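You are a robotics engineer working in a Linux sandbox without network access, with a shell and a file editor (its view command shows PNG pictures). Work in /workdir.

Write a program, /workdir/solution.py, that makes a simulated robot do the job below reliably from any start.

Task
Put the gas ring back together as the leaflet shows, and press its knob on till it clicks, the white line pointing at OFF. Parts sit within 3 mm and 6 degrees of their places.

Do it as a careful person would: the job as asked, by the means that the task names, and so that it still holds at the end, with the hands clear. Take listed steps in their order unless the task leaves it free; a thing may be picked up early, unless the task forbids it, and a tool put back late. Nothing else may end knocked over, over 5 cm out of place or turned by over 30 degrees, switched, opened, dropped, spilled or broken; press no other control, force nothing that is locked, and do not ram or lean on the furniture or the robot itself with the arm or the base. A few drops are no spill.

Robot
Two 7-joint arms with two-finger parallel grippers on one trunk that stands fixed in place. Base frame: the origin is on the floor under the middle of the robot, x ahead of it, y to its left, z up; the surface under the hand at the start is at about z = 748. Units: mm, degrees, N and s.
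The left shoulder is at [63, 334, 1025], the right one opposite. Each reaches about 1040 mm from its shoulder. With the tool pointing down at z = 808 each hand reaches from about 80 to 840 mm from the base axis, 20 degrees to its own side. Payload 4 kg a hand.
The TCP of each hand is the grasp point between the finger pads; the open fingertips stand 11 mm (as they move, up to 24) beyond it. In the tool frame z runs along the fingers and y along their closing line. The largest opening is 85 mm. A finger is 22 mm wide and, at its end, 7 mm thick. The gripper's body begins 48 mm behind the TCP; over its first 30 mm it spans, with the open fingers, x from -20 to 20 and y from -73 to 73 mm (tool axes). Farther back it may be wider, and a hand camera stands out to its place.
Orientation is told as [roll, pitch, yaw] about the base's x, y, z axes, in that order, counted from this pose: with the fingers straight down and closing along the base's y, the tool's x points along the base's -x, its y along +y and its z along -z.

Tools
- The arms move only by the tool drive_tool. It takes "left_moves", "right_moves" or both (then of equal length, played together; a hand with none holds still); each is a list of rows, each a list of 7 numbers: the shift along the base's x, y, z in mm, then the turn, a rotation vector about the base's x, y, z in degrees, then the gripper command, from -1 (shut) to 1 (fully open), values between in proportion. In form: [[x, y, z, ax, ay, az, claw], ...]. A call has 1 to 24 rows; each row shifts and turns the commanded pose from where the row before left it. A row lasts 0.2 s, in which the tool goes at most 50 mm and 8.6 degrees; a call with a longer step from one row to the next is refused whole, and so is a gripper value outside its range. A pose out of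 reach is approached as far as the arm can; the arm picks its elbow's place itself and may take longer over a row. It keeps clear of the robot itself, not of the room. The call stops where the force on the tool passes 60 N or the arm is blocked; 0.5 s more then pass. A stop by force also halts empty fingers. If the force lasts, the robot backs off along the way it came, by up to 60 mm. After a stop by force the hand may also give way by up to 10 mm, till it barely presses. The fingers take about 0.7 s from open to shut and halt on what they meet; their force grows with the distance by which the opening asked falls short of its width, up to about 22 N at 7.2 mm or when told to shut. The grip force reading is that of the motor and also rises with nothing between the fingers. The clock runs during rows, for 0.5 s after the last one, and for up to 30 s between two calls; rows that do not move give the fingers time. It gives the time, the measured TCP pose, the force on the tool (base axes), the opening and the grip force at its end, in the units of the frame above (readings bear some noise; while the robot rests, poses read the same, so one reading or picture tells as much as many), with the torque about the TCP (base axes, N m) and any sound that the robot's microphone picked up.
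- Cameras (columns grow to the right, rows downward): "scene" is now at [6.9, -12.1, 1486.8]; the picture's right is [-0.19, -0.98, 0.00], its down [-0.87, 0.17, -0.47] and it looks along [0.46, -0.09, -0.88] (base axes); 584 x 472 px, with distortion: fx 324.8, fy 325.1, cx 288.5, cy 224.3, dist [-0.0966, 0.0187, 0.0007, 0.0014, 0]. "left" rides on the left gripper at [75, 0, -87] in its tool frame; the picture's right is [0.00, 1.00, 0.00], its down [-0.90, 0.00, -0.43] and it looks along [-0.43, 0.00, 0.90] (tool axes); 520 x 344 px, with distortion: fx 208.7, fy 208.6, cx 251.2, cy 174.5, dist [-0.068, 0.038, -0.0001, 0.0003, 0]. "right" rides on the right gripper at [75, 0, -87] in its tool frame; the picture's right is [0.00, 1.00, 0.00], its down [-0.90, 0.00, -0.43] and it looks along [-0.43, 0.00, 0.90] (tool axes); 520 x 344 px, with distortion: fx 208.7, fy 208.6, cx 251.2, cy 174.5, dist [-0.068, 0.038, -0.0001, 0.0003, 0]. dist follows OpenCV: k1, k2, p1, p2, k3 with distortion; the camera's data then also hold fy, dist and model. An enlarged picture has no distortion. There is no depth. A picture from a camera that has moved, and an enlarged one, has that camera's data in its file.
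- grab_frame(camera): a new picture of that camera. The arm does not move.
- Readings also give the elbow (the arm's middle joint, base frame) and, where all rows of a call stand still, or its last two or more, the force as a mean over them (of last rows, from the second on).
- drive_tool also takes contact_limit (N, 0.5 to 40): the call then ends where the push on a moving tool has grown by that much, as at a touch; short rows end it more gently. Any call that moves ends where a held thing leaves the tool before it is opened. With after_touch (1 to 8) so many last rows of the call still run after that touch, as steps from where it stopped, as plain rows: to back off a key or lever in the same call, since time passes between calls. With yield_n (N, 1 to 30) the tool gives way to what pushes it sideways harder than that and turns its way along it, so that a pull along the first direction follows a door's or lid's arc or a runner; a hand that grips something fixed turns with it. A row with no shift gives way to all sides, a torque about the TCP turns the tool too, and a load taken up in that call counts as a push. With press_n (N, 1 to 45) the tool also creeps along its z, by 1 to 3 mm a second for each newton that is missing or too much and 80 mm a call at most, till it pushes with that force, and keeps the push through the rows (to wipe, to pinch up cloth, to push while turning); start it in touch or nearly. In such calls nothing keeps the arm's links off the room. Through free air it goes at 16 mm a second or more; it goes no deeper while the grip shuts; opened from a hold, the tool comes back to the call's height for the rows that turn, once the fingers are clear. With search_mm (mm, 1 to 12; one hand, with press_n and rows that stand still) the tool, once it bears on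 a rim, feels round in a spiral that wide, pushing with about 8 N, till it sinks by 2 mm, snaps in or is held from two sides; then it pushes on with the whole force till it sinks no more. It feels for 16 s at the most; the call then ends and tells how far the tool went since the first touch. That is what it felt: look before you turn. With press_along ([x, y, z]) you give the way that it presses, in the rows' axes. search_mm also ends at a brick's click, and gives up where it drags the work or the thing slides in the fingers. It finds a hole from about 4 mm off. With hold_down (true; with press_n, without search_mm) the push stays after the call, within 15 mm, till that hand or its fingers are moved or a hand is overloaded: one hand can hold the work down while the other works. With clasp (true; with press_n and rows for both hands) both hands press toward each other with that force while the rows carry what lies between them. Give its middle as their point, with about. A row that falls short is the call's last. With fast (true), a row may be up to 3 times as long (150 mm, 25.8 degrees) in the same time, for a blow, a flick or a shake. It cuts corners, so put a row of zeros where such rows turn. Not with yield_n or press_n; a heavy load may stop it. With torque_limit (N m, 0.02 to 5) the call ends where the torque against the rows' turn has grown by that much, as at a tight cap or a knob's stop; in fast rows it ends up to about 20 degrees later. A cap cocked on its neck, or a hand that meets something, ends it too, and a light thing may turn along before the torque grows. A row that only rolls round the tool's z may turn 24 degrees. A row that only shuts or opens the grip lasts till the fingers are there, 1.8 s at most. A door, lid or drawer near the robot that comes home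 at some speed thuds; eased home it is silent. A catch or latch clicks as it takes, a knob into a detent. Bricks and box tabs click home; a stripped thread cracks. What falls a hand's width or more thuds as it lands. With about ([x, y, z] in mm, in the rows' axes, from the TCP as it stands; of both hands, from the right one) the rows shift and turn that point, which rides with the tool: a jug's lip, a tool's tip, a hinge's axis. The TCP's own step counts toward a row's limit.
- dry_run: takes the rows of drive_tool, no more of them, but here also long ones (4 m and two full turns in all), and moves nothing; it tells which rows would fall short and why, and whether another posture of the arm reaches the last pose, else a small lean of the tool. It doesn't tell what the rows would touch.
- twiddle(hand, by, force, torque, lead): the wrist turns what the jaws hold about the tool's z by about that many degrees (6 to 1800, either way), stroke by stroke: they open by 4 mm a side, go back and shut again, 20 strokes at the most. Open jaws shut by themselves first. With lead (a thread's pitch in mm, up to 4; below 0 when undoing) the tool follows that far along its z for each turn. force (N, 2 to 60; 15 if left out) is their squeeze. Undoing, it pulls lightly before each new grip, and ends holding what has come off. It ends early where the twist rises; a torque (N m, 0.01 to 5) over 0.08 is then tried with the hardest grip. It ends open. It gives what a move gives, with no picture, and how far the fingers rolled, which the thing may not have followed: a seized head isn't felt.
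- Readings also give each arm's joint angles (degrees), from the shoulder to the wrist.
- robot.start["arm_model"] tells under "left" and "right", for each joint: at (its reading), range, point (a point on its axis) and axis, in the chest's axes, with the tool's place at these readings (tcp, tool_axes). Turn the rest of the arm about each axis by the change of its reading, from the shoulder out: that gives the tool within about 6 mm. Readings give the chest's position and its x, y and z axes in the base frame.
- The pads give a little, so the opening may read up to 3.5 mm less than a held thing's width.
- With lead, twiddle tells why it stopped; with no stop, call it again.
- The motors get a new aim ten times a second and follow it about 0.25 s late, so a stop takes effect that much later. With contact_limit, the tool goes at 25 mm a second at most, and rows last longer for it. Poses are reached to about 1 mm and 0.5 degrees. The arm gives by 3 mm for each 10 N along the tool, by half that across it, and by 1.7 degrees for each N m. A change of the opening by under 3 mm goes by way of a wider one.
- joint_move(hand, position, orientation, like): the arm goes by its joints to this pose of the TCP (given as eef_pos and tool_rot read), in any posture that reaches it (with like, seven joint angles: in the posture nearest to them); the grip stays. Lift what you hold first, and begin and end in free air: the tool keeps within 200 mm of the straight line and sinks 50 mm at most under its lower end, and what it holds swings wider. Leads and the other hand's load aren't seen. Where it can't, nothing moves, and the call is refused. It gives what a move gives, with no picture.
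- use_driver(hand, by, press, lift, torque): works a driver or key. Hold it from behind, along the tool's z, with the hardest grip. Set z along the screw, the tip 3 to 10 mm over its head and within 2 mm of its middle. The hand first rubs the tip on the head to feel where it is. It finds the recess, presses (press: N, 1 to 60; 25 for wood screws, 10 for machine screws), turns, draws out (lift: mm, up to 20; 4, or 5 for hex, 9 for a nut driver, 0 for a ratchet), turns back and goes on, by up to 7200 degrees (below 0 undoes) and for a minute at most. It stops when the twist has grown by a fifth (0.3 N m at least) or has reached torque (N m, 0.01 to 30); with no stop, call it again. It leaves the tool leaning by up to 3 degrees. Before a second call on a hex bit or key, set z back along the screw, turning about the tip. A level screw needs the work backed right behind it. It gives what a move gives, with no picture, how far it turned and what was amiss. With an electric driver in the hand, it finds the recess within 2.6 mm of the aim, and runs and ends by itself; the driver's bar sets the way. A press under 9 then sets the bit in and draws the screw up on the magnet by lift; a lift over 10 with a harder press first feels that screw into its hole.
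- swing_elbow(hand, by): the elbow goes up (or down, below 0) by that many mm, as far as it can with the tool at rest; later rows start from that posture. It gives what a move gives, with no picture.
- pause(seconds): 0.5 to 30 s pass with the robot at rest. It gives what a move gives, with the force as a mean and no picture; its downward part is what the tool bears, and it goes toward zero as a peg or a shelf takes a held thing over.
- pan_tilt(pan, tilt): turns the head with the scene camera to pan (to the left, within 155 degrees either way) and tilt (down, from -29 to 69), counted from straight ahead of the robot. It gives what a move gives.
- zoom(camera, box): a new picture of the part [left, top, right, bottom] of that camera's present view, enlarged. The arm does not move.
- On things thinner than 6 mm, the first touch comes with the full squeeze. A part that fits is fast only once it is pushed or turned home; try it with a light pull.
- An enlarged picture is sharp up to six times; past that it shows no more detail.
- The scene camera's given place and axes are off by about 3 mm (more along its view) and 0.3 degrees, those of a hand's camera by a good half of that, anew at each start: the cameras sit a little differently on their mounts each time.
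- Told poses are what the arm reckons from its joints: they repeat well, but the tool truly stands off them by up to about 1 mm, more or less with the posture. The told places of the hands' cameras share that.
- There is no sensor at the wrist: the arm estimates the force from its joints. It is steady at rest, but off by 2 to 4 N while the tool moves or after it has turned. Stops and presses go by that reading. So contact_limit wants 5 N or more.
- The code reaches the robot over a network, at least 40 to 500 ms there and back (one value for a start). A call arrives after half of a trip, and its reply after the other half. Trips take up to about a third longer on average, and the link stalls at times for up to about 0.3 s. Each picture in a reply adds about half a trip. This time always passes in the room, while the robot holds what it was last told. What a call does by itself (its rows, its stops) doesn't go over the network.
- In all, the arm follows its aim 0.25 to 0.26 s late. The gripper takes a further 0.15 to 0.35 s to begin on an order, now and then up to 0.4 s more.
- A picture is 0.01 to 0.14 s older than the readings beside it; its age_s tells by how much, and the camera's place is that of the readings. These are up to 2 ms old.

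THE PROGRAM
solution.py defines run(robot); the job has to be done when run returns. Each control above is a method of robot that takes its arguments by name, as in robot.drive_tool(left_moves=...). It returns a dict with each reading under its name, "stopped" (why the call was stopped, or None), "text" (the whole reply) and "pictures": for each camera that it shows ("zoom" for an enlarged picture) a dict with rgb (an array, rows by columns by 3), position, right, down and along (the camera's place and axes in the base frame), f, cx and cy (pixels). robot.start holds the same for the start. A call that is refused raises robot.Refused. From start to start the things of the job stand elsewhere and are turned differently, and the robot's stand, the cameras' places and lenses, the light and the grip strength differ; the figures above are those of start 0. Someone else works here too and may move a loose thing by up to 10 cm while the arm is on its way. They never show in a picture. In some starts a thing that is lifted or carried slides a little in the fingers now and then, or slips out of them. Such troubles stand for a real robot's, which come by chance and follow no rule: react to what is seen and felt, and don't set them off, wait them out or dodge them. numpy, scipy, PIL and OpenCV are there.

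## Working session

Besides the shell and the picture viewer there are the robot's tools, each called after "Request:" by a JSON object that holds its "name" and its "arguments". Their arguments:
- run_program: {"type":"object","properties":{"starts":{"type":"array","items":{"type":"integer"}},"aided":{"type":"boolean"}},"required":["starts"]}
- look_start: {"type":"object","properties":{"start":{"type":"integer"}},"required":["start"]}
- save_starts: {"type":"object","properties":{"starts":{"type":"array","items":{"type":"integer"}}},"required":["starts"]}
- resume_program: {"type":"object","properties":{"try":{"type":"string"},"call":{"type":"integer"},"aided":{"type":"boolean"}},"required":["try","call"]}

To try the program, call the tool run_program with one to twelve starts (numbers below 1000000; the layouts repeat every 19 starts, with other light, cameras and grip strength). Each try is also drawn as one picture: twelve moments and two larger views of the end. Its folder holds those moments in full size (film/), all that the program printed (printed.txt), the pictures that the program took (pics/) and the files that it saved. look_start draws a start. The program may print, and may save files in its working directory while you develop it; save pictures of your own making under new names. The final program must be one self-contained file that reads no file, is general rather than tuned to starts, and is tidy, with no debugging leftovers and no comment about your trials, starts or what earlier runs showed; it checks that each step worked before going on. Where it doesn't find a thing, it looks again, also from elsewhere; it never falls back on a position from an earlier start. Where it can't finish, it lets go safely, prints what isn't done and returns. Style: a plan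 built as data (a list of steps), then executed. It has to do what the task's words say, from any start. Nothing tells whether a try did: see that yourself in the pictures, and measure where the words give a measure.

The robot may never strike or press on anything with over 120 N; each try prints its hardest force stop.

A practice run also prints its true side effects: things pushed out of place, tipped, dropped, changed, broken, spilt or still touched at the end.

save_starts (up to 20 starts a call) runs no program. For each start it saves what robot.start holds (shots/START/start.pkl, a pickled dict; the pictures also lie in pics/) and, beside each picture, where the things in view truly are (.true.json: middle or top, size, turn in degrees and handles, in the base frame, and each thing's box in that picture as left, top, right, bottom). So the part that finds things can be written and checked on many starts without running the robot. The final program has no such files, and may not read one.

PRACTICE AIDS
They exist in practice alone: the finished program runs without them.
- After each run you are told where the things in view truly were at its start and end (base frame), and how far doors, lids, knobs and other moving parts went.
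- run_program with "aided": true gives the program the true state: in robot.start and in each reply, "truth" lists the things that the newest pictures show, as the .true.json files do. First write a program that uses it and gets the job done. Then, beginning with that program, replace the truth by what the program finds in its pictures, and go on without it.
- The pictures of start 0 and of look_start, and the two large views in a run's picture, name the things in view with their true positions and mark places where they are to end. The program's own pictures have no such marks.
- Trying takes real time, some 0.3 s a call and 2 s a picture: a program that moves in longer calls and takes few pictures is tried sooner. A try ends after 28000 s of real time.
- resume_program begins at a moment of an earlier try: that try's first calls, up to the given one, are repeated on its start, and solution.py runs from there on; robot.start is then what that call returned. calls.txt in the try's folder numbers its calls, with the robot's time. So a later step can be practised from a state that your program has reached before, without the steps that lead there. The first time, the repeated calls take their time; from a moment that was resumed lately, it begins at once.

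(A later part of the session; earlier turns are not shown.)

```bash
cd /workdir && cat src/d_hand.py src/z_debug.py
```

```text
# ------------------------------------------------------------------------------------ arms

UPPER_ARM, FOREARM, WRIST_TO_TCP = 420.0, 314.0, 309.5
MOUNT = shift(75, 0, -87) @ turn(Y * -25.5) @ turn(Z * 90)
REST_HEIGHT, CRUISE_HEIGHT = 1050.0, 945.0


class Setback(Exception):
    """Something went wrong that another attempt may mend."""


def at_height(pose, height):
    return nudged(pose, Z * (height - pose[2, 3]))


def attitude(tool):
    """The tool's turn about the vertical, and its tilt away from straight down."""
    yaw = heading(tool @ DOWN)
    return yaw, difference(tool, turn(Z * yaw) @ DOWN)[1]


class Hand:
    """One arm with its gripper and camera."""

    def __init__(self, robot, side):
        self.robot, self.side, self.sign = robot, side, 1 if side == "left" else -1
        self.reading, self.lens = robot.start, robot.start["pictures"][side]
        self.shoulder = np.add(robot.start["chest position"], (63, 334 * self.sign, 0))
        self.mount, self.opening, self.resting = MOUNT, FULL_OPENING, False
        self.offset = np.zeros(3)                # from the told TCP to the one the camera implies
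        self.offset = difference(camera_pose(self.lens) @ inv(MOUNT), self.pose)[0]

    def read(self, name):
        return self.reading[f"{self.side}_{name}"]

    @property
    def pose(self):
        pose = shift(*(self.read("eef_pos") + self.offset))
        pose[:3, :3] = Rotation.from_euler("xyz", self.read("tool_rot"), degrees=True).as_matrix()
        return pose @ DOWN

    def wrist(self, tool):
        return apply(tool, -WRIST_TO_TCP * Z) - self.shoulder

    def bearing(self, tool):
        x, y, _ = self.wrist(tool)
        return np.degrees(np.arctan2(y, x))

    def twist(self, tool):
        """About how far the last joint is turned from the middle of its range."""
        return wrapped(heading(tool @ DOWN) - self.bearing(tool) - 180)

    def strain(self, tool):
        """How near to its limits the arm comes at this pose, with the elbow up."""
        wrist = self.wrist(tool)
        span = norm(wrist)
        if not 240 < span < 728:
            return np.inf
        way = wrist / span
        up = (Z - way * way[2]) / norm(way[:2])
        along = (UPPER_ARM ** 2 - FOREARM ** 2 + span ** 2) / (2 * span)
        forearm = wrist - along * way - np.sqrt(UPPER_ARM ** 2 - along ** 2) * up
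        level_bend = np.degrees(np.arcsin(way @ (forearm / FOREARM - tool[:3, 2]) / 2)) * 2
        excess = np.array([(330 - span) / 35, (span - 660) / 25, (10 - level_bend) / 10,
                           (angle_between(forearm, tool[:3, 2]) - 95) / 10,
                           (260 - norm((wrist + self.shoulder)[:2])) / 35])
        return (np.maximum(excess, 0) ** 2).sum() + (self.twist(tool) / 125) ** 6 + span / 600

    def path(self, goals, stride, spin):
        """Evenly spaced poses from here through the goals, turning the way the wrist allows."""
        poses = [self.pose]
        joint = -self.sign * self.read("joint angles")[6]
        twist = joint + wrapped(self.twist(poses[0]) - joint)
        for goal in goals:
            start = poses[-1]
            (yaw, tilt), (goal_yaw, goal_tilt) = attitude(start), attitude(goal)
            swing, carried = wrapped(goal_yaw - yaw), self.bearing(goal) - self.bearing(start)
            if abs(swing) + abs(carried) > 25:
                swing = self.twist(goal) - twist + carried
            twist += swing - carried
            count = int(max(norm(goal[:3, 3] - start[:3, 3]) / stride,
                            np.hypot(swing, norm(goal_tilt - tilt)) / spin)) + 1
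            for share in np.arange(1, count + 1) / count:
                poses.append(shift(*(start + share * (goal - start))[:3, 3])
                             @ turn(tilt + share * (goal_tilt - tilt))
                             @ turn(Z * (yaw + share * swing)) @ DOWN)
        return poses

    def rows(self, poses):
        claw = float(min(self.opening / 42.5 - 1, 1))
        return [[*map(float, np.concatenate(difference(after, before))), claw]
                for before, after in zip(poses, poses[1:])]

    def drive(self, poses, **options):
        """Go along the poses; return why the arm stopped, or None."""
        rows = self.rows(poses)
        self.resting = False
        for first in range(0, len(rows), 24):
            self.reading = self.robot.drive_tool(**{f"{self.side}_moves": rows[first:first + 24]},
                                                 **options)
            if self.reading["stopped"]:
                break
        return self.reading["stopped"]

    def reaches(self, goals):
        rows = self.rows(self.path(goals, 1000, 70))
        return "fall short" not in self.robot.dry_run(**{f"{self.side}_moves": rows})["text"]

    def move(self, *goals, stride=40.0):
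        """Go through free air and settle at the last goal."""
        poses = self.path(goals, stride, 7.5)
        stopped = self.drive(poses + poses[-1:] * (len(poses) > 4))
        step, spin = difference(goals[-1], self.pose)
        if norm(step) > 12 or norm(spin) > 5:
            raise Setback(f"the {self.side} hand did not get there: {stopped or 'out of reach'}")

    def feel(self, goal, stride, force):
        """Go slowly toward the goal till something touches; return the way that is left."""
        self.drive(self.path([goal], stride, 2), contact_limit=force)
        return norm(goal[:3, 3] - self.pose[:3, 3])

    def open_to(self, opening):
        self.opening = opening
        self.drive([self.pose] * 2)

    def stay(self, rows, **options):
        return self.drive([self.pose] * (rows + 1), **options)

    def holds(self, grip):
        return self.opening == 0 and abs(self.read("grip_width") - grip.width) < 2.8

    def rest(self):
        """Go out to the hand's own side, clear of the work and of the head camera's view."""
        if not self.resting:
            goal = shift(380, 580 * self.sign, REST_HEIGHT) @ turn(Z * (180 + 38 * self.sign)) @ DOWN
            self.move(at_height(self.pose, max(self.pose[2, 3], CRUISE_HEIGHT + 40)), goal)
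            self.resting = True

    def look(self, points):
        """An enlarged picture of these points."""
        picture = enlarge(self.robot, self.side, self.lens, self.pose @ self.mount, points)
        tool = camera_pose(picture) @ inv(MOUNT)
        self.offset = self.offset + 0.5 * difference(tool, self.pose)[0]
        fingers = Shape((gripper_shape(round(self.read("grip_width"))), tool))
        view = View(picture["rgb"], tool @ self.mount, picture["f"], (picture["cx"], picture["cy"]),
                    fingers)
        return view, tool

    def calibrate(self):
        """Learn from the open finger pads where the camera really sits."""
        pads = pad_shape()
        view, tool = self.look(apply(self.pose, pads.edges[:, :3] * (1.3, 1.15, 1.3)))
        view.screen = Shape()
        found = fit(pads, tool, [view], reach=2.0, slack=(3, 3, 3, 0.1, 0.1, 0.1))
        if found.match > 0.55:
            self.mount = inv(found.pose) @ view.camera
        return found.match > 0.55




# ---- development only
import time as _time, pickle as _pickle, sys as _sys, os as _os
np.set_printoptions(precision=2, suppress=True, linewidth=200)
_LOG = open('log.txt', 'w'); _N = [0]; _REC = []; _T = [0.0]
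def _log(*a):
    print(f'[{_T[0]:6.1f}]', *a, file=_LOG); _LOG.flush()
def _draw(view, items, cover=None):
    im = cv2.resize(view.rgb.astype(np.uint8), None, fx=1.5, fy=1.5, interpolation=cv2.INTER_CUBIC)
    for shape, pose in items:
        pts = exposed(shape, pose, view, cover)[0]
        for u, v in (view.project(pts) + .5) * 1.5 - .5:
            cv2.circle(im, (int(round(u * 8)), int(round(v * 8))), 6, (255, 0, 0), -1, cv2.LINE_AA, 3)
    return im
def _ps(p): return f'{p[:3,3]} yaw {heading(p):.1f} tilt {angle_between(p[:3,2],Z):.1f}'
def _save(tag, view, shape, found, cover, guess=None):
    _N[0] += 1; name = f'v{_N[0]:03d}_{tag}'.replace(' ', '_')
    _os.makedirs('dbg', exist_ok=True)
    cv2.imwrite(f'dbg/{name}.jpg', _draw(view, [(shape, found.pose)], cover)[..., ::-1])
    _pickle.dump(dict(rgb=view.rgb.astype(np.uint8), camera=view.camera, focal=view.focal, centre=view.centre, screen=view.screen.__dict__,
                      cover=cover and cover.__dict__, shape=shape.__dict__, pose=found.pose, guess=guess, match=found.match, seen=found.seen), open(f'dbg/{name}.pkl', 'wb'))
    _log('  see', name, f'match {found.match:.2f} seen {found.seen:.2f}', _ps(found.pose), *(() if guess is None else ('d', *difference(found.pose, guess))))
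def _wrap(cls, name):
    def deco(f):
        orig = getattr(cls, name)
        setattr(cls, name, lambda *a, **k: f(orig, *a, **k))
    return deco
_IN = [0]
@_wrap(Part, 'locate')
def _(o, self, view, guess, cover, *a, **k):
    _IN[0] += 1; r = o(self, view, guess, cover, *a, **k); _IN[0] -= 1; _save('locate ' + self.name, view, self.shape, r, cover, guess); return r
@_wrap(Part, 'follow')
def _(o, self, view, guess, cover, *a, **k):
    _IN[0] += 1; r = o(self, view, guess, cover, *a, **k); _IN[0] -= 1; _save('follow ' + self.name, view, self.shape, r, cover, guess); return r
_best_fit = best_fit
def best_fit(shape, poses, view, cover, *a, **k):
    r = _best_fit(shape, poses, view, cover, *a, **k)
    if not _IN[0]: _save('thing', view, shape, r, cover, poses[0] if len(poses) else None)
    return r
@_wrap(Hand, 'drive')
def _(o, self, poses, **k):
    r = o(self, poses, **k); _T[0] = self.reading['t']
    extra = {a: b for a, b in self.reading.items() if not a.startswith(('left', 'right', 'chest', 'head')) and a not in ('t', 'text', 'pictures', 'stopped', 'truth')}
    _log(self.side[0], len(poses) - 1, k or '', 'at', self.pose[:3, 3], 'err', *difference(self.pose, poses[-1]), 'F', self.read('wrist_force'), 'w', self.read('grip_width'),
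         'q', np.rint(self.read('joint angles')).astype(int).tolist(), f'tw {self.twist(self.pose):.0f}', extra or '', r or '')
    if 'press_n' in k: _log(self.reading['text'].split('\n')[0:2], self.reading['text'].split('\n')[-2:])
    return r
@_wrap(Hand, 'reaches')
def _(o, self, goals):
    r = o(self, goals)
    if not r: _log('  dry run', self.side, goals[-4][:3, 3], attitude(goals[-4]), self.robot.dry_run(**{f"{self.side}_moves": self.rows(self.path(goals, 1000, 70))})['text'][:400])
    return r
@_wrap(Hand, 'calibrate')
def _(o, self):
    r = o(self); _log('calibrate', self.side, r, *difference(self.mount, MOUNT)); return r
@_wrap(Job, 'choose')
def _(o, self, step, *a):
    t = _time.process_time(); m = o(self, step, *a); tool = self.loose[step.part] @ m.grip.tool; end = self.seat(step, m.turn) @ m.grip.tool
    _log('MOVE', step.part.name, m.hand.side, f'gripcost {m.grip.cost:.1f} w {m.grip.width}', 'pick', tool[:3, 3], *attitude(tool), f'strain {m.hand.strain(tool):.1f} crowd {crowding(self.obstacles(step.part), tool, m.grip):.1f}',
         'place', *attitude(end), f'strain {m.hand.strain(end):.1f} crowd {crowding(self.obstacles(step.part), end, m.grip):.1f} cpu {_time.process_time() - t:.1f}')
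    return m
@_wrap(Job, 'misfit')
def _(o, self, step, pose, *a):
    r = o(self, step, pose, *a); _log('  misfit', _sys._getframe(2).f_code.co_name, step.part.name, np.array(r)); return r
_si = Setback.__init__
def _init(self, *a): _log('SETBACK', *a); _si(self, *a)
Setback.__init__ = _init
```

```bash
cd /workdir && cat src/e_job.py
```

```text
# ------------------------------------------------------------------------------------- job

BODY_TOP = TABLE_Z + BOARD_HEIGHT + BODY_HEIGHT
SURE, LIKELY = 0.5, 0.38                         # how well edges must match
APPROACH, ATTEMPTS = 60.0, 6


@dataclass(frozen=True, eq=False)
class Move:
    """A way to carry out a step."""
    hand: Hand
    grip: Grip
    turn: float          # which of the part's like-looking turns it gets on the seat


def backed(tool, way=APPROACH):
    return tool @ shift(z=-way)


def crowding(obstacles, tool, grip):
    """How near the gripper comes to the obstacles at this pose and on the way to it."""
    opened = gripper_points(grip.opening)
    points = np.vstack([gripper_points(grip.width), opened, opened[::3] - 25 * Z])
    gaps = obstacles.distance(apply(tool, points))
    near = np.maximum(1 - gaps / 10, 0) ** 2
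    return np.inf if gaps.min() < 0.7 else 0.15 * near.sum() + 3 * near.max()


class Job:
    def __init__(self, robot):
        self.robot = robot
        self.hands = [Hand(robot, "left"), Hand(robot, "right")]
        self.body = self.board = self.leaflet = None
        self.loose = {}                          # part: pose in the base frame
        self.placed = {}                         # part: pose in the body's frame
        self.scene_error = np.zeros(3)           # from the head camera's places to the hands'
        self.carried = None                      # the move, the part's pose in the tool, its origin

    # ------------------------------------------------------------------------- the world

    def assembly(self):
        return Shape((BODY, np.eye(4)), *[(part.shape, pose) for part, pose in self.placed.items()])

    def obstacles(self, but=None):
        things = [(part.shape, pose) for part, pose in self.loose.items() if part is not but]
        if self.leaflet is not None:
            things.append((LEAFLET, self.leaflet))
        return Shape((self.assembly(), self.body), *things)

    def over_ground(self, points):
        """How far each point is from the table and the board."""
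        heights = points[:, 2] - TABLE_Z
        if self.board is None:
            return heights
        return np.minimum(heights, BOARD.distance(apply(inv(self.board), points)))

    def seat(self, step, angle=0.0):
        """The part's place in the base frame, centred on the part that carries it."""
        centre = self.placed[step.on][:2, 3] if step.on else (0, 0)
        return self.body @ shift(*centre) @ step.seat @ turn(Z * angle)

    # ------------------------------------------------------------------ the head camera

    def scene(self, points):
        camera = nudged(camera_pose(self.lens), self.scene_error)
        picture = enlarge(self.robot, "scene", self.lens, camera, points)
        return View(picture["rgb"], nudged(camera_pose(picture), self.scene_error), picture["f"],
                    (picture["cx"], picture["cy"]))

    def survey(self, wanted):
        """With the arms out of the way, find the body and all that is not yet on it."""
        for hand in self.hands:
            hand.rest()
        self.loose = {}
        for pan, tilt in ((0, 58), (-25, 52), (25, 52), (0, 68)):
            self.robot.pan_tilt(pan=pan, tilt=tilt)
            self.lens = self.robot.grab_frame(camera="scene")["pictures"]["scene"]
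            if self.find_furniture():
                self.find_parts(wide=pan != 0)
                if wanted in self.loose:
                    return
        raise Setback(f"the {wanted.name if self.body is not None else 'gas ring'} is not in sight")

    def find_furniture(self):
        """Find the body, the board under it and the leaflet behind it."""
        view = self.scene(np.vstack([lattice((150, 800), (-650, 650), [TABLE_Z]),
                                     lattice([1000], (-400, 400), [1020])]))

        def search(shape, middle, turns, reach, grain, cover=None):
            offsets = lattice(*[centred(way, 1.3 * grain) for way in reach], [0])
            poses = scan(shape, [middle @ turn(Z * angle) for angle in turns], offsets, view, grain,
                         cover, keep=6)
            found = best_fit(shape, poses, view, cover, grain, (10, 10, 1.5, 0.1, 0.1, 5))
            return found.pose if found.match > LIKELY and found.seen > 0.3 else None

        body = search(self.assembly(), shift(520, 0, BODY_TOP), range(0, 360, 4), (240, 330), 5)
        if body is None:
            return False
        self.body, cover = body, Shape((self.assembly(), body))
        x, y, _ = apply(body, (-35, 0, 0))
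        self.board = search(BOARD, shift(x, y, TABLE_Z + BOARD_HEIGHT), centred(20, 1), (150, 150),
                            5, cover)
        self.leaflet = search(LEAFLET, shift(x + 240, y, TABLE_Z), centred(30, 2), (160, 240), 7, cover)
        return True

    def find_parts(self, wide):
        """Look closely at what has a missing part's colour and size, till each is found."""
        x, y, _ = apply(self.body, (-35, 0, 0))
        depth, length = (330, 750) if wide else (260, 560)
        tiles = [self.scene(lattice((x - depth, x + depth), (y + side - 260, y + side + 260), [TABLE_Z]))
                 for side in np.linspace(260 - length, length - 260, 4 if wide else 3)]
        places = lattice(x + centred(depth, 5), y + centred(length, 5), [TABLE_Z + 9])
        on_body = BODY.distance(apply(inv(self.body), places + 30 * Z)) < 0
        places[on_body, 2] = BODY_TOP + 4
        for part in SEARCH_ORDER:
            if part in self.placed or part in self.loose:
                continue
            cover = self.obstacles()
            candidates = np.reshape(spots(tiles, places, part.probe, 25), (-1, 3))
            hidden = cover.hides(candidates + Z * 12, tiles[0].eye, 5 * (part.radius < 40))
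            best = Sighting(None, LIKELY, 0)
            for place in candidates[~hidden][:4]:
                view = self.scene(part.surround(shift(*place), 30))
                found = part.locate(view, shift(*place), cover, 13)
                if found.match > best.match and found.seen > 0.4:
                    best = found
                if best.match > SURE:
                    break
            if best.pose is not None:
                self.loose[part] = best.pose

    # ----------------------------------------------------------------- the hand cameras

    def measure_body(self, hand, around, cover=None, reach=0.0):
        """Measure the body with what is on it, in a picture of the place around that point."""
        assembly = self.assembly()
        points = apply(self.body, np.vstack([compass(12) * 112, compass(8) * 45 + around]))
        view, _ = hand.look(points)
        for way, turns, grain in ((reach, [0], 2.0), (130, centred(36, 2), 3.5)):
            offsets = lattice(centred(way, grain), centred(way, grain), [0])
            poses = [self.body] + scan(assembly, [self.body @ turn(Z * angle) for angle in turns],
                                       offsets, view, grain, cover, keep=2 * (way > 0))
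            found = best_fit(assembly, poses, view, cover, 0.7 * grain, (8, 8, 3, 0.3, 0.3, 3))
            if found.match > LIKELY and found.seen > 0.08:
                moved = norm(difference(found.pose, self.body)[0])
                self.body = found.pose
                return moved
        raise Setback("the gas ring is not where it was")

    def measure_loose(self, hand, part, guess):
        view, _ = hand.look(part.surround(guess, 22))
        found = part.locate(view, guess, self.obstacles(part), 14, depth=8)
        if found.match < LIKELY or found.seen < 0.25:
            raise Setback(f"the {part.name} is not where it was")
        return found.pose

    def measure_near(self, hand, part, guess):
        """The part's pose in or just before the fingers, and the tool's pose at that moment."""
        view, tool = hand.look(part.surround(guess, 8))
        found = part.follow(view, guess, self.obstacles(part), tool)
        if found.match < LIKELY:
            raise Setback(f"the {part.name} is not between the fingers as it should be")
        return found.pose, tool

    def prepare(self):
        """Calibrate the hand cameras, and the head camera against one of them."""
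        for hand in self.hands:
            if hand.mount is MOUNT:
                hand.calibrate()
        over = shift(*apply(self.body, (-40, 0, 0))[:2], CRUISE_HEIGHT)
        hand = min(self.hands, key=lambda h: norm(over[:3, 3] - h.shoulder + (0, 100 * -h.sign, 0)))
        hand.move(*self.route(hand, over @ turn(Z * (180 + hand.bearing(over @ DOWN))) @ DOWN))
        before = self.body
        if self.measure_body(hand, (*SHAFT, 0), reach=16) < 16:
            error = difference(self.body, before)[0] * (1, 1, 0)
            self.scene_error = self.scene_error + error
            self.loose = {part: nudged(pose, error) for part, pose in self.loose.items()}
            self.board, self.leaflet = (pose if pose is None else nudged(pose, error)
                                        for pose in (self.board, self.leaflet))

    # ------------------------------------------------------------------------- planning

    def route(self, hand, goal, part=None, held=None):
        """Goals for going up, across and down, clear of everything."""
        points, start = gripper_points(FULL_OPENING)[::2], hand.pose
        lowest = max(goal[2, 3], CRUISE_HEIGHT if part is None else start[2, 3] + 30)
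        if part is not None:
            points = np.vstack([points, apply(held, part.shape.edges[::3, :3])])
        obstacles = self.obstacles(part)
        for rise, back in sorted(product(range(0, 181, 15), (0, 60, 120)), key=sum):
            first = at_height(start, max(lowest + rise, start[2, 3]))
            across = [first, at_height(goal, lowest + rise)]
            if back:
                across[1:1] = [nudged(pose, -X * back) for pose in across]
            poses = [pose for pose in hand.path(across, 25, 12) if pose[2, 3] > lowest + rise - 0.1]
            if all(obstacles.distance(apply(pose, points)).min() > 14 for pose in poses):
                return across + [goal]
        raise Setback("there is no clear way for the arm")

    def hover(self, step, angle, held, height):
        return nudged(self.seat(step, angle), self.body[:3, 2] * height) @ inv(held)

    def moves(self, step):
        """The ways to do the step, with the easiest and roomiest first."""
        part, pose = step.part, self.loose[step.part]
        gap = self.over_ground(apply(pose, compass(48) * part.radius)).min()
        pose = nudged(pose, -Z * gap * (abs(gap) < 10))
        obstacles = self.obstacles(part)
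        turns = np.arange(0, 360, part.period or 15)
        picks = [(grip.cost + max(hand.strain(pose @ grip.tool), hand.strain(backed(pose @ grip.tool))),
                  hand, grip) for hand, grip in product(self.hands, part.grips)]
        found, bound = [], np.inf
        for cost, hand, grip in sorted(picks, key=lambda pick: pick[0]):
            if cost >= bound or len(found) > 300:
                break
            tool = pose @ grip.tool
            if self.over_ground(apply(tool, gripper_points(grip.width))).min() < 0.5:
                continue
            cost += crowding(obstacles, tool, grip)
            seats = [(hand.strain(backed(self.seat(step, angle) @ grip.tool, 45)), angle) for angle in turns]
            for strain, angle in sorted(seats)[:8]:
                if cost + strain < bound:
                    total = cost + strain + crowding(obstacles, self.seat(step, angle) @ grip.tool, grip)
                    found += [(total, Move(hand, grip, angle))] * bool(total < np.inf)
                    bound = min(bound, total + 6)
        return [move for _, move in sorted(found, key=lambda entry: entry[0])]

    def choose(self, step, attempt):
        """The best move that the arm can really make; later attempts try other grips."""
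        tried = []
        for move in self.moves(step):
            tool = self.loose[step.part] @ move.grip.tool
            if any(hand is move.hand and norm(difference(tool, other)[1]) < 14 for hand, other in tried):
                continue
            tried.append((move.hand, tool))
            for hand in self.hands:
                if hand is not move.hand:
                    hand.rest()
            end = self.seat(step, move.turn) @ move.grip.tool
            top = end[2, 3] + 50
            goals = self.route(move.hand, backed(tool)) + [tool, at_height(tool, top), at_height(end, top), end]
            if move.hand.reaches(goals):
                return move
            if len(tried) > 25:
                break
        raise Setback(f"neither hand can grip the {step.part.name} and bring it to its place")

    # --------------------------------------------------------------------------- acting

    def pick(self, step, attempt):
        part = step.part
        for _ in range(4):
            move, expected = self.choose(step, attempt), self.loose[part]
            hand, grip = move.hand, move.grip
            goal = backed(expected @ grip.tool)
            hand.opening = grip.opening
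            near = norm(difference(goal, hand.pose)[0]) < 30 and norm(difference(goal, hand.pose)[1]) < 30
            hand.move(*([goal] if near else self.route(hand, goal)))
            self.loose[part] = self.measure_loose(hand, part, expected)
            offset, spin = difference(self.loose[part], expected)
            if norm(offset) < 9 and norm(spin) < 7:
                break
        goal = self.loose[part] @ grip.tool
        hand.move(backed(goal, 35), stride=15)
        for _ in range(3):
            if hand.feel(goal, 4, 10) < 2.5:
                break
        pose, tool = self.measure_near(hand, part, self.loose[part])
        self.loose[part] = pose
        offset, spin = difference(pose @ grip.tool, tool)
        if norm(offset) > 6 or norm(spin) > 8:
            raise Setback(f"the fingers did not get round the {part.name}")
        if norm(offset) > 0.8:
            hand.feel(nudged(hand.pose, offset), 2, 10)
        held = inv(hand.pose) @ pose
        hand.open_to(0)
        if not hand.holds(grip):
            raise Setback(f"the fingers missed the {part.name}")
        self.carried = [move, held, pose]
        del self.loose[part]

    def gauge(self, step):
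        """How the held part must shift and turn to reach its seat, and the tool's pose."""
        move, held, _ = self.carried
        hand = move.hand
        if not hand.holds(move.grip):
            raise Setback(f"the {step.part.name} slipped out of the fingers")
        pose, tool = self.measure_near(hand, step.part, hand.pose @ held)
        self.carried[1] = inv(tool) @ pose
        self.measure_body(hand, step.seat[:3, 3], Shape((step.part.shape, pose)))
        return pose

    def shift_part(self, step, pose, height, touch=None):
        """Move the tool so that the held part goes from this pose to that height over its seat."""
        move, held, _ = self.carried
        goal = move.hand.pose @ inv(pose @ inv(held)) @ self.hover(step, move.turn, held, height)
        if touch:
            return move.hand.feel(goal, 1.5, touch)
        move.hand.move(goal, stride=10)

    def misfit(self, step, pose, angle=None):
        """The part's way from its seat: sideways, upward, in tilt and in turn."""
        seat = self.seat(step, angle or 0.0)
        local = inv(seat) @ step.part.aligned(pose, seat)
        return norm(local[:2, 3]), local[2, 3], angle_between(local[:3, 2], Z), abs(heading(local))

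    def place(self, step):
        move, held, _ = self.carried
        hand, part = move.hand, step.part
        hand.move(nudged(hand.pose, 20 * Z), stride=7)
        high = self.hover(step, move.turn, held, max(step.entry + 18, 48 - step.seat[2, 3]))
        hand.move(*self.route(hand, high, part, held), stride=25)
        pose = self.gauge(step)
        for trial in range(4):
            for height in (7, 5, 3.5, 2.5):
                self.shift_part(step, pose, step.entry + height)
                pose = self.gauge(step)
                aside, _, tilt, twist = self.misfit(step, pose)
                if aside < 0.35 and tilt < 1.2 and twist < 0.5 * 98 / (part.radius + 40):
                    break
            self.shift_part(step, pose, 4 if step.press else -0.8, touch=8)
            clicked = False
            for force in step.press:
                hand.stay(8, press_n=force, press_along=[0.0, 0.0, -1.0])
                clicked = "click" in hand.reading["text"]
                if clicked:
                    break
            pose = self.gauge(step)
            aside, up, tilt, _ = self.misfit(step, pose)
            if aside < 2 and up < 2 and tilt < 3.5:
                break
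            hand.move(nudged(hand.pose, Z * (step.entry + 8 - up)), stride=5)
            pose = self.gauge(step)
        else:
            raise Setback(f"the {part.name} does not go onto its seat")
        self.loose[part] = pose
        self.let_go()

    def let_go(self):
        move = self.carried[0]
        move.hand.open_to(move.grip.opening)
        self.carried = None
        move.hand.move(backed(move.hand.pose, 12), stride=4)
        move.hand.move(backed(move.hand.pose, 35), stride=12)

    def check(self, step, hand):
        """Look whether the part sits in its place, and count it to the assembly if so."""
        part = step.part
        pose = self.loose[part] = self.measure_near(hand, part, self.loose[part])[0]
        self.measure_body(hand, step.seat[:3, 3], Shape((part.shape, pose)))
        aside, up, tilt, twist = self.misfit(step, pose)
        if aside > 2 or abs(up) > 2 or tilt > 3.5 or twist > 4:
            raise Setback(f"the {part.name} does not sit right")
        local = inv(self.body) @ self.loose.pop(part)
        self.placed[part] = shift(*local[:2, 3], step.seat[2, 3]) @ turn(Z * heading(local))

    def put_back(self, part):
        """Set a part that is still held down where it came from, and lift the hands clear."""
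        if self.carried and self.carried[0].hand.holds(self.carried[0].grip):
            move, held, origin = self.carried
            goal = origin @ inv(held)
            move.hand.move(*self.route(move.hand, nudged(goal, 25 * Z), part, held), stride=25)
            move.hand.feel(goal, 2, 8)
            self.let_go()
        self.carried = None

    def carry_out(self, step):
        for attempt in range(ATTEMPTS):
            try:
                if attempt or step.part not in self.loose:
                    self.put_back(step.part)
                    self.survey(step.part)
                if not self.scene_error.any():
                    self.prepare()
                self.pick(step, attempt)
                hand = self.carried[0].hand
                self.place(step)
                self.check(step, hand)
                return True
            except Setback as setback:
                print(f"{step.part.name}: {setback}")
        return False


def run(robot):
    job = Job(robot)
    for step in PLAN:
        if not job.carry_out(step):
            break
    for hand in job.hands:
        hand.rest()
    missing = [step.part.name for step in PLAN if step.part not in job.placed]
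    print("Not done: " + ", ".join(missing) if missing else "The gas ring is put together.")
```

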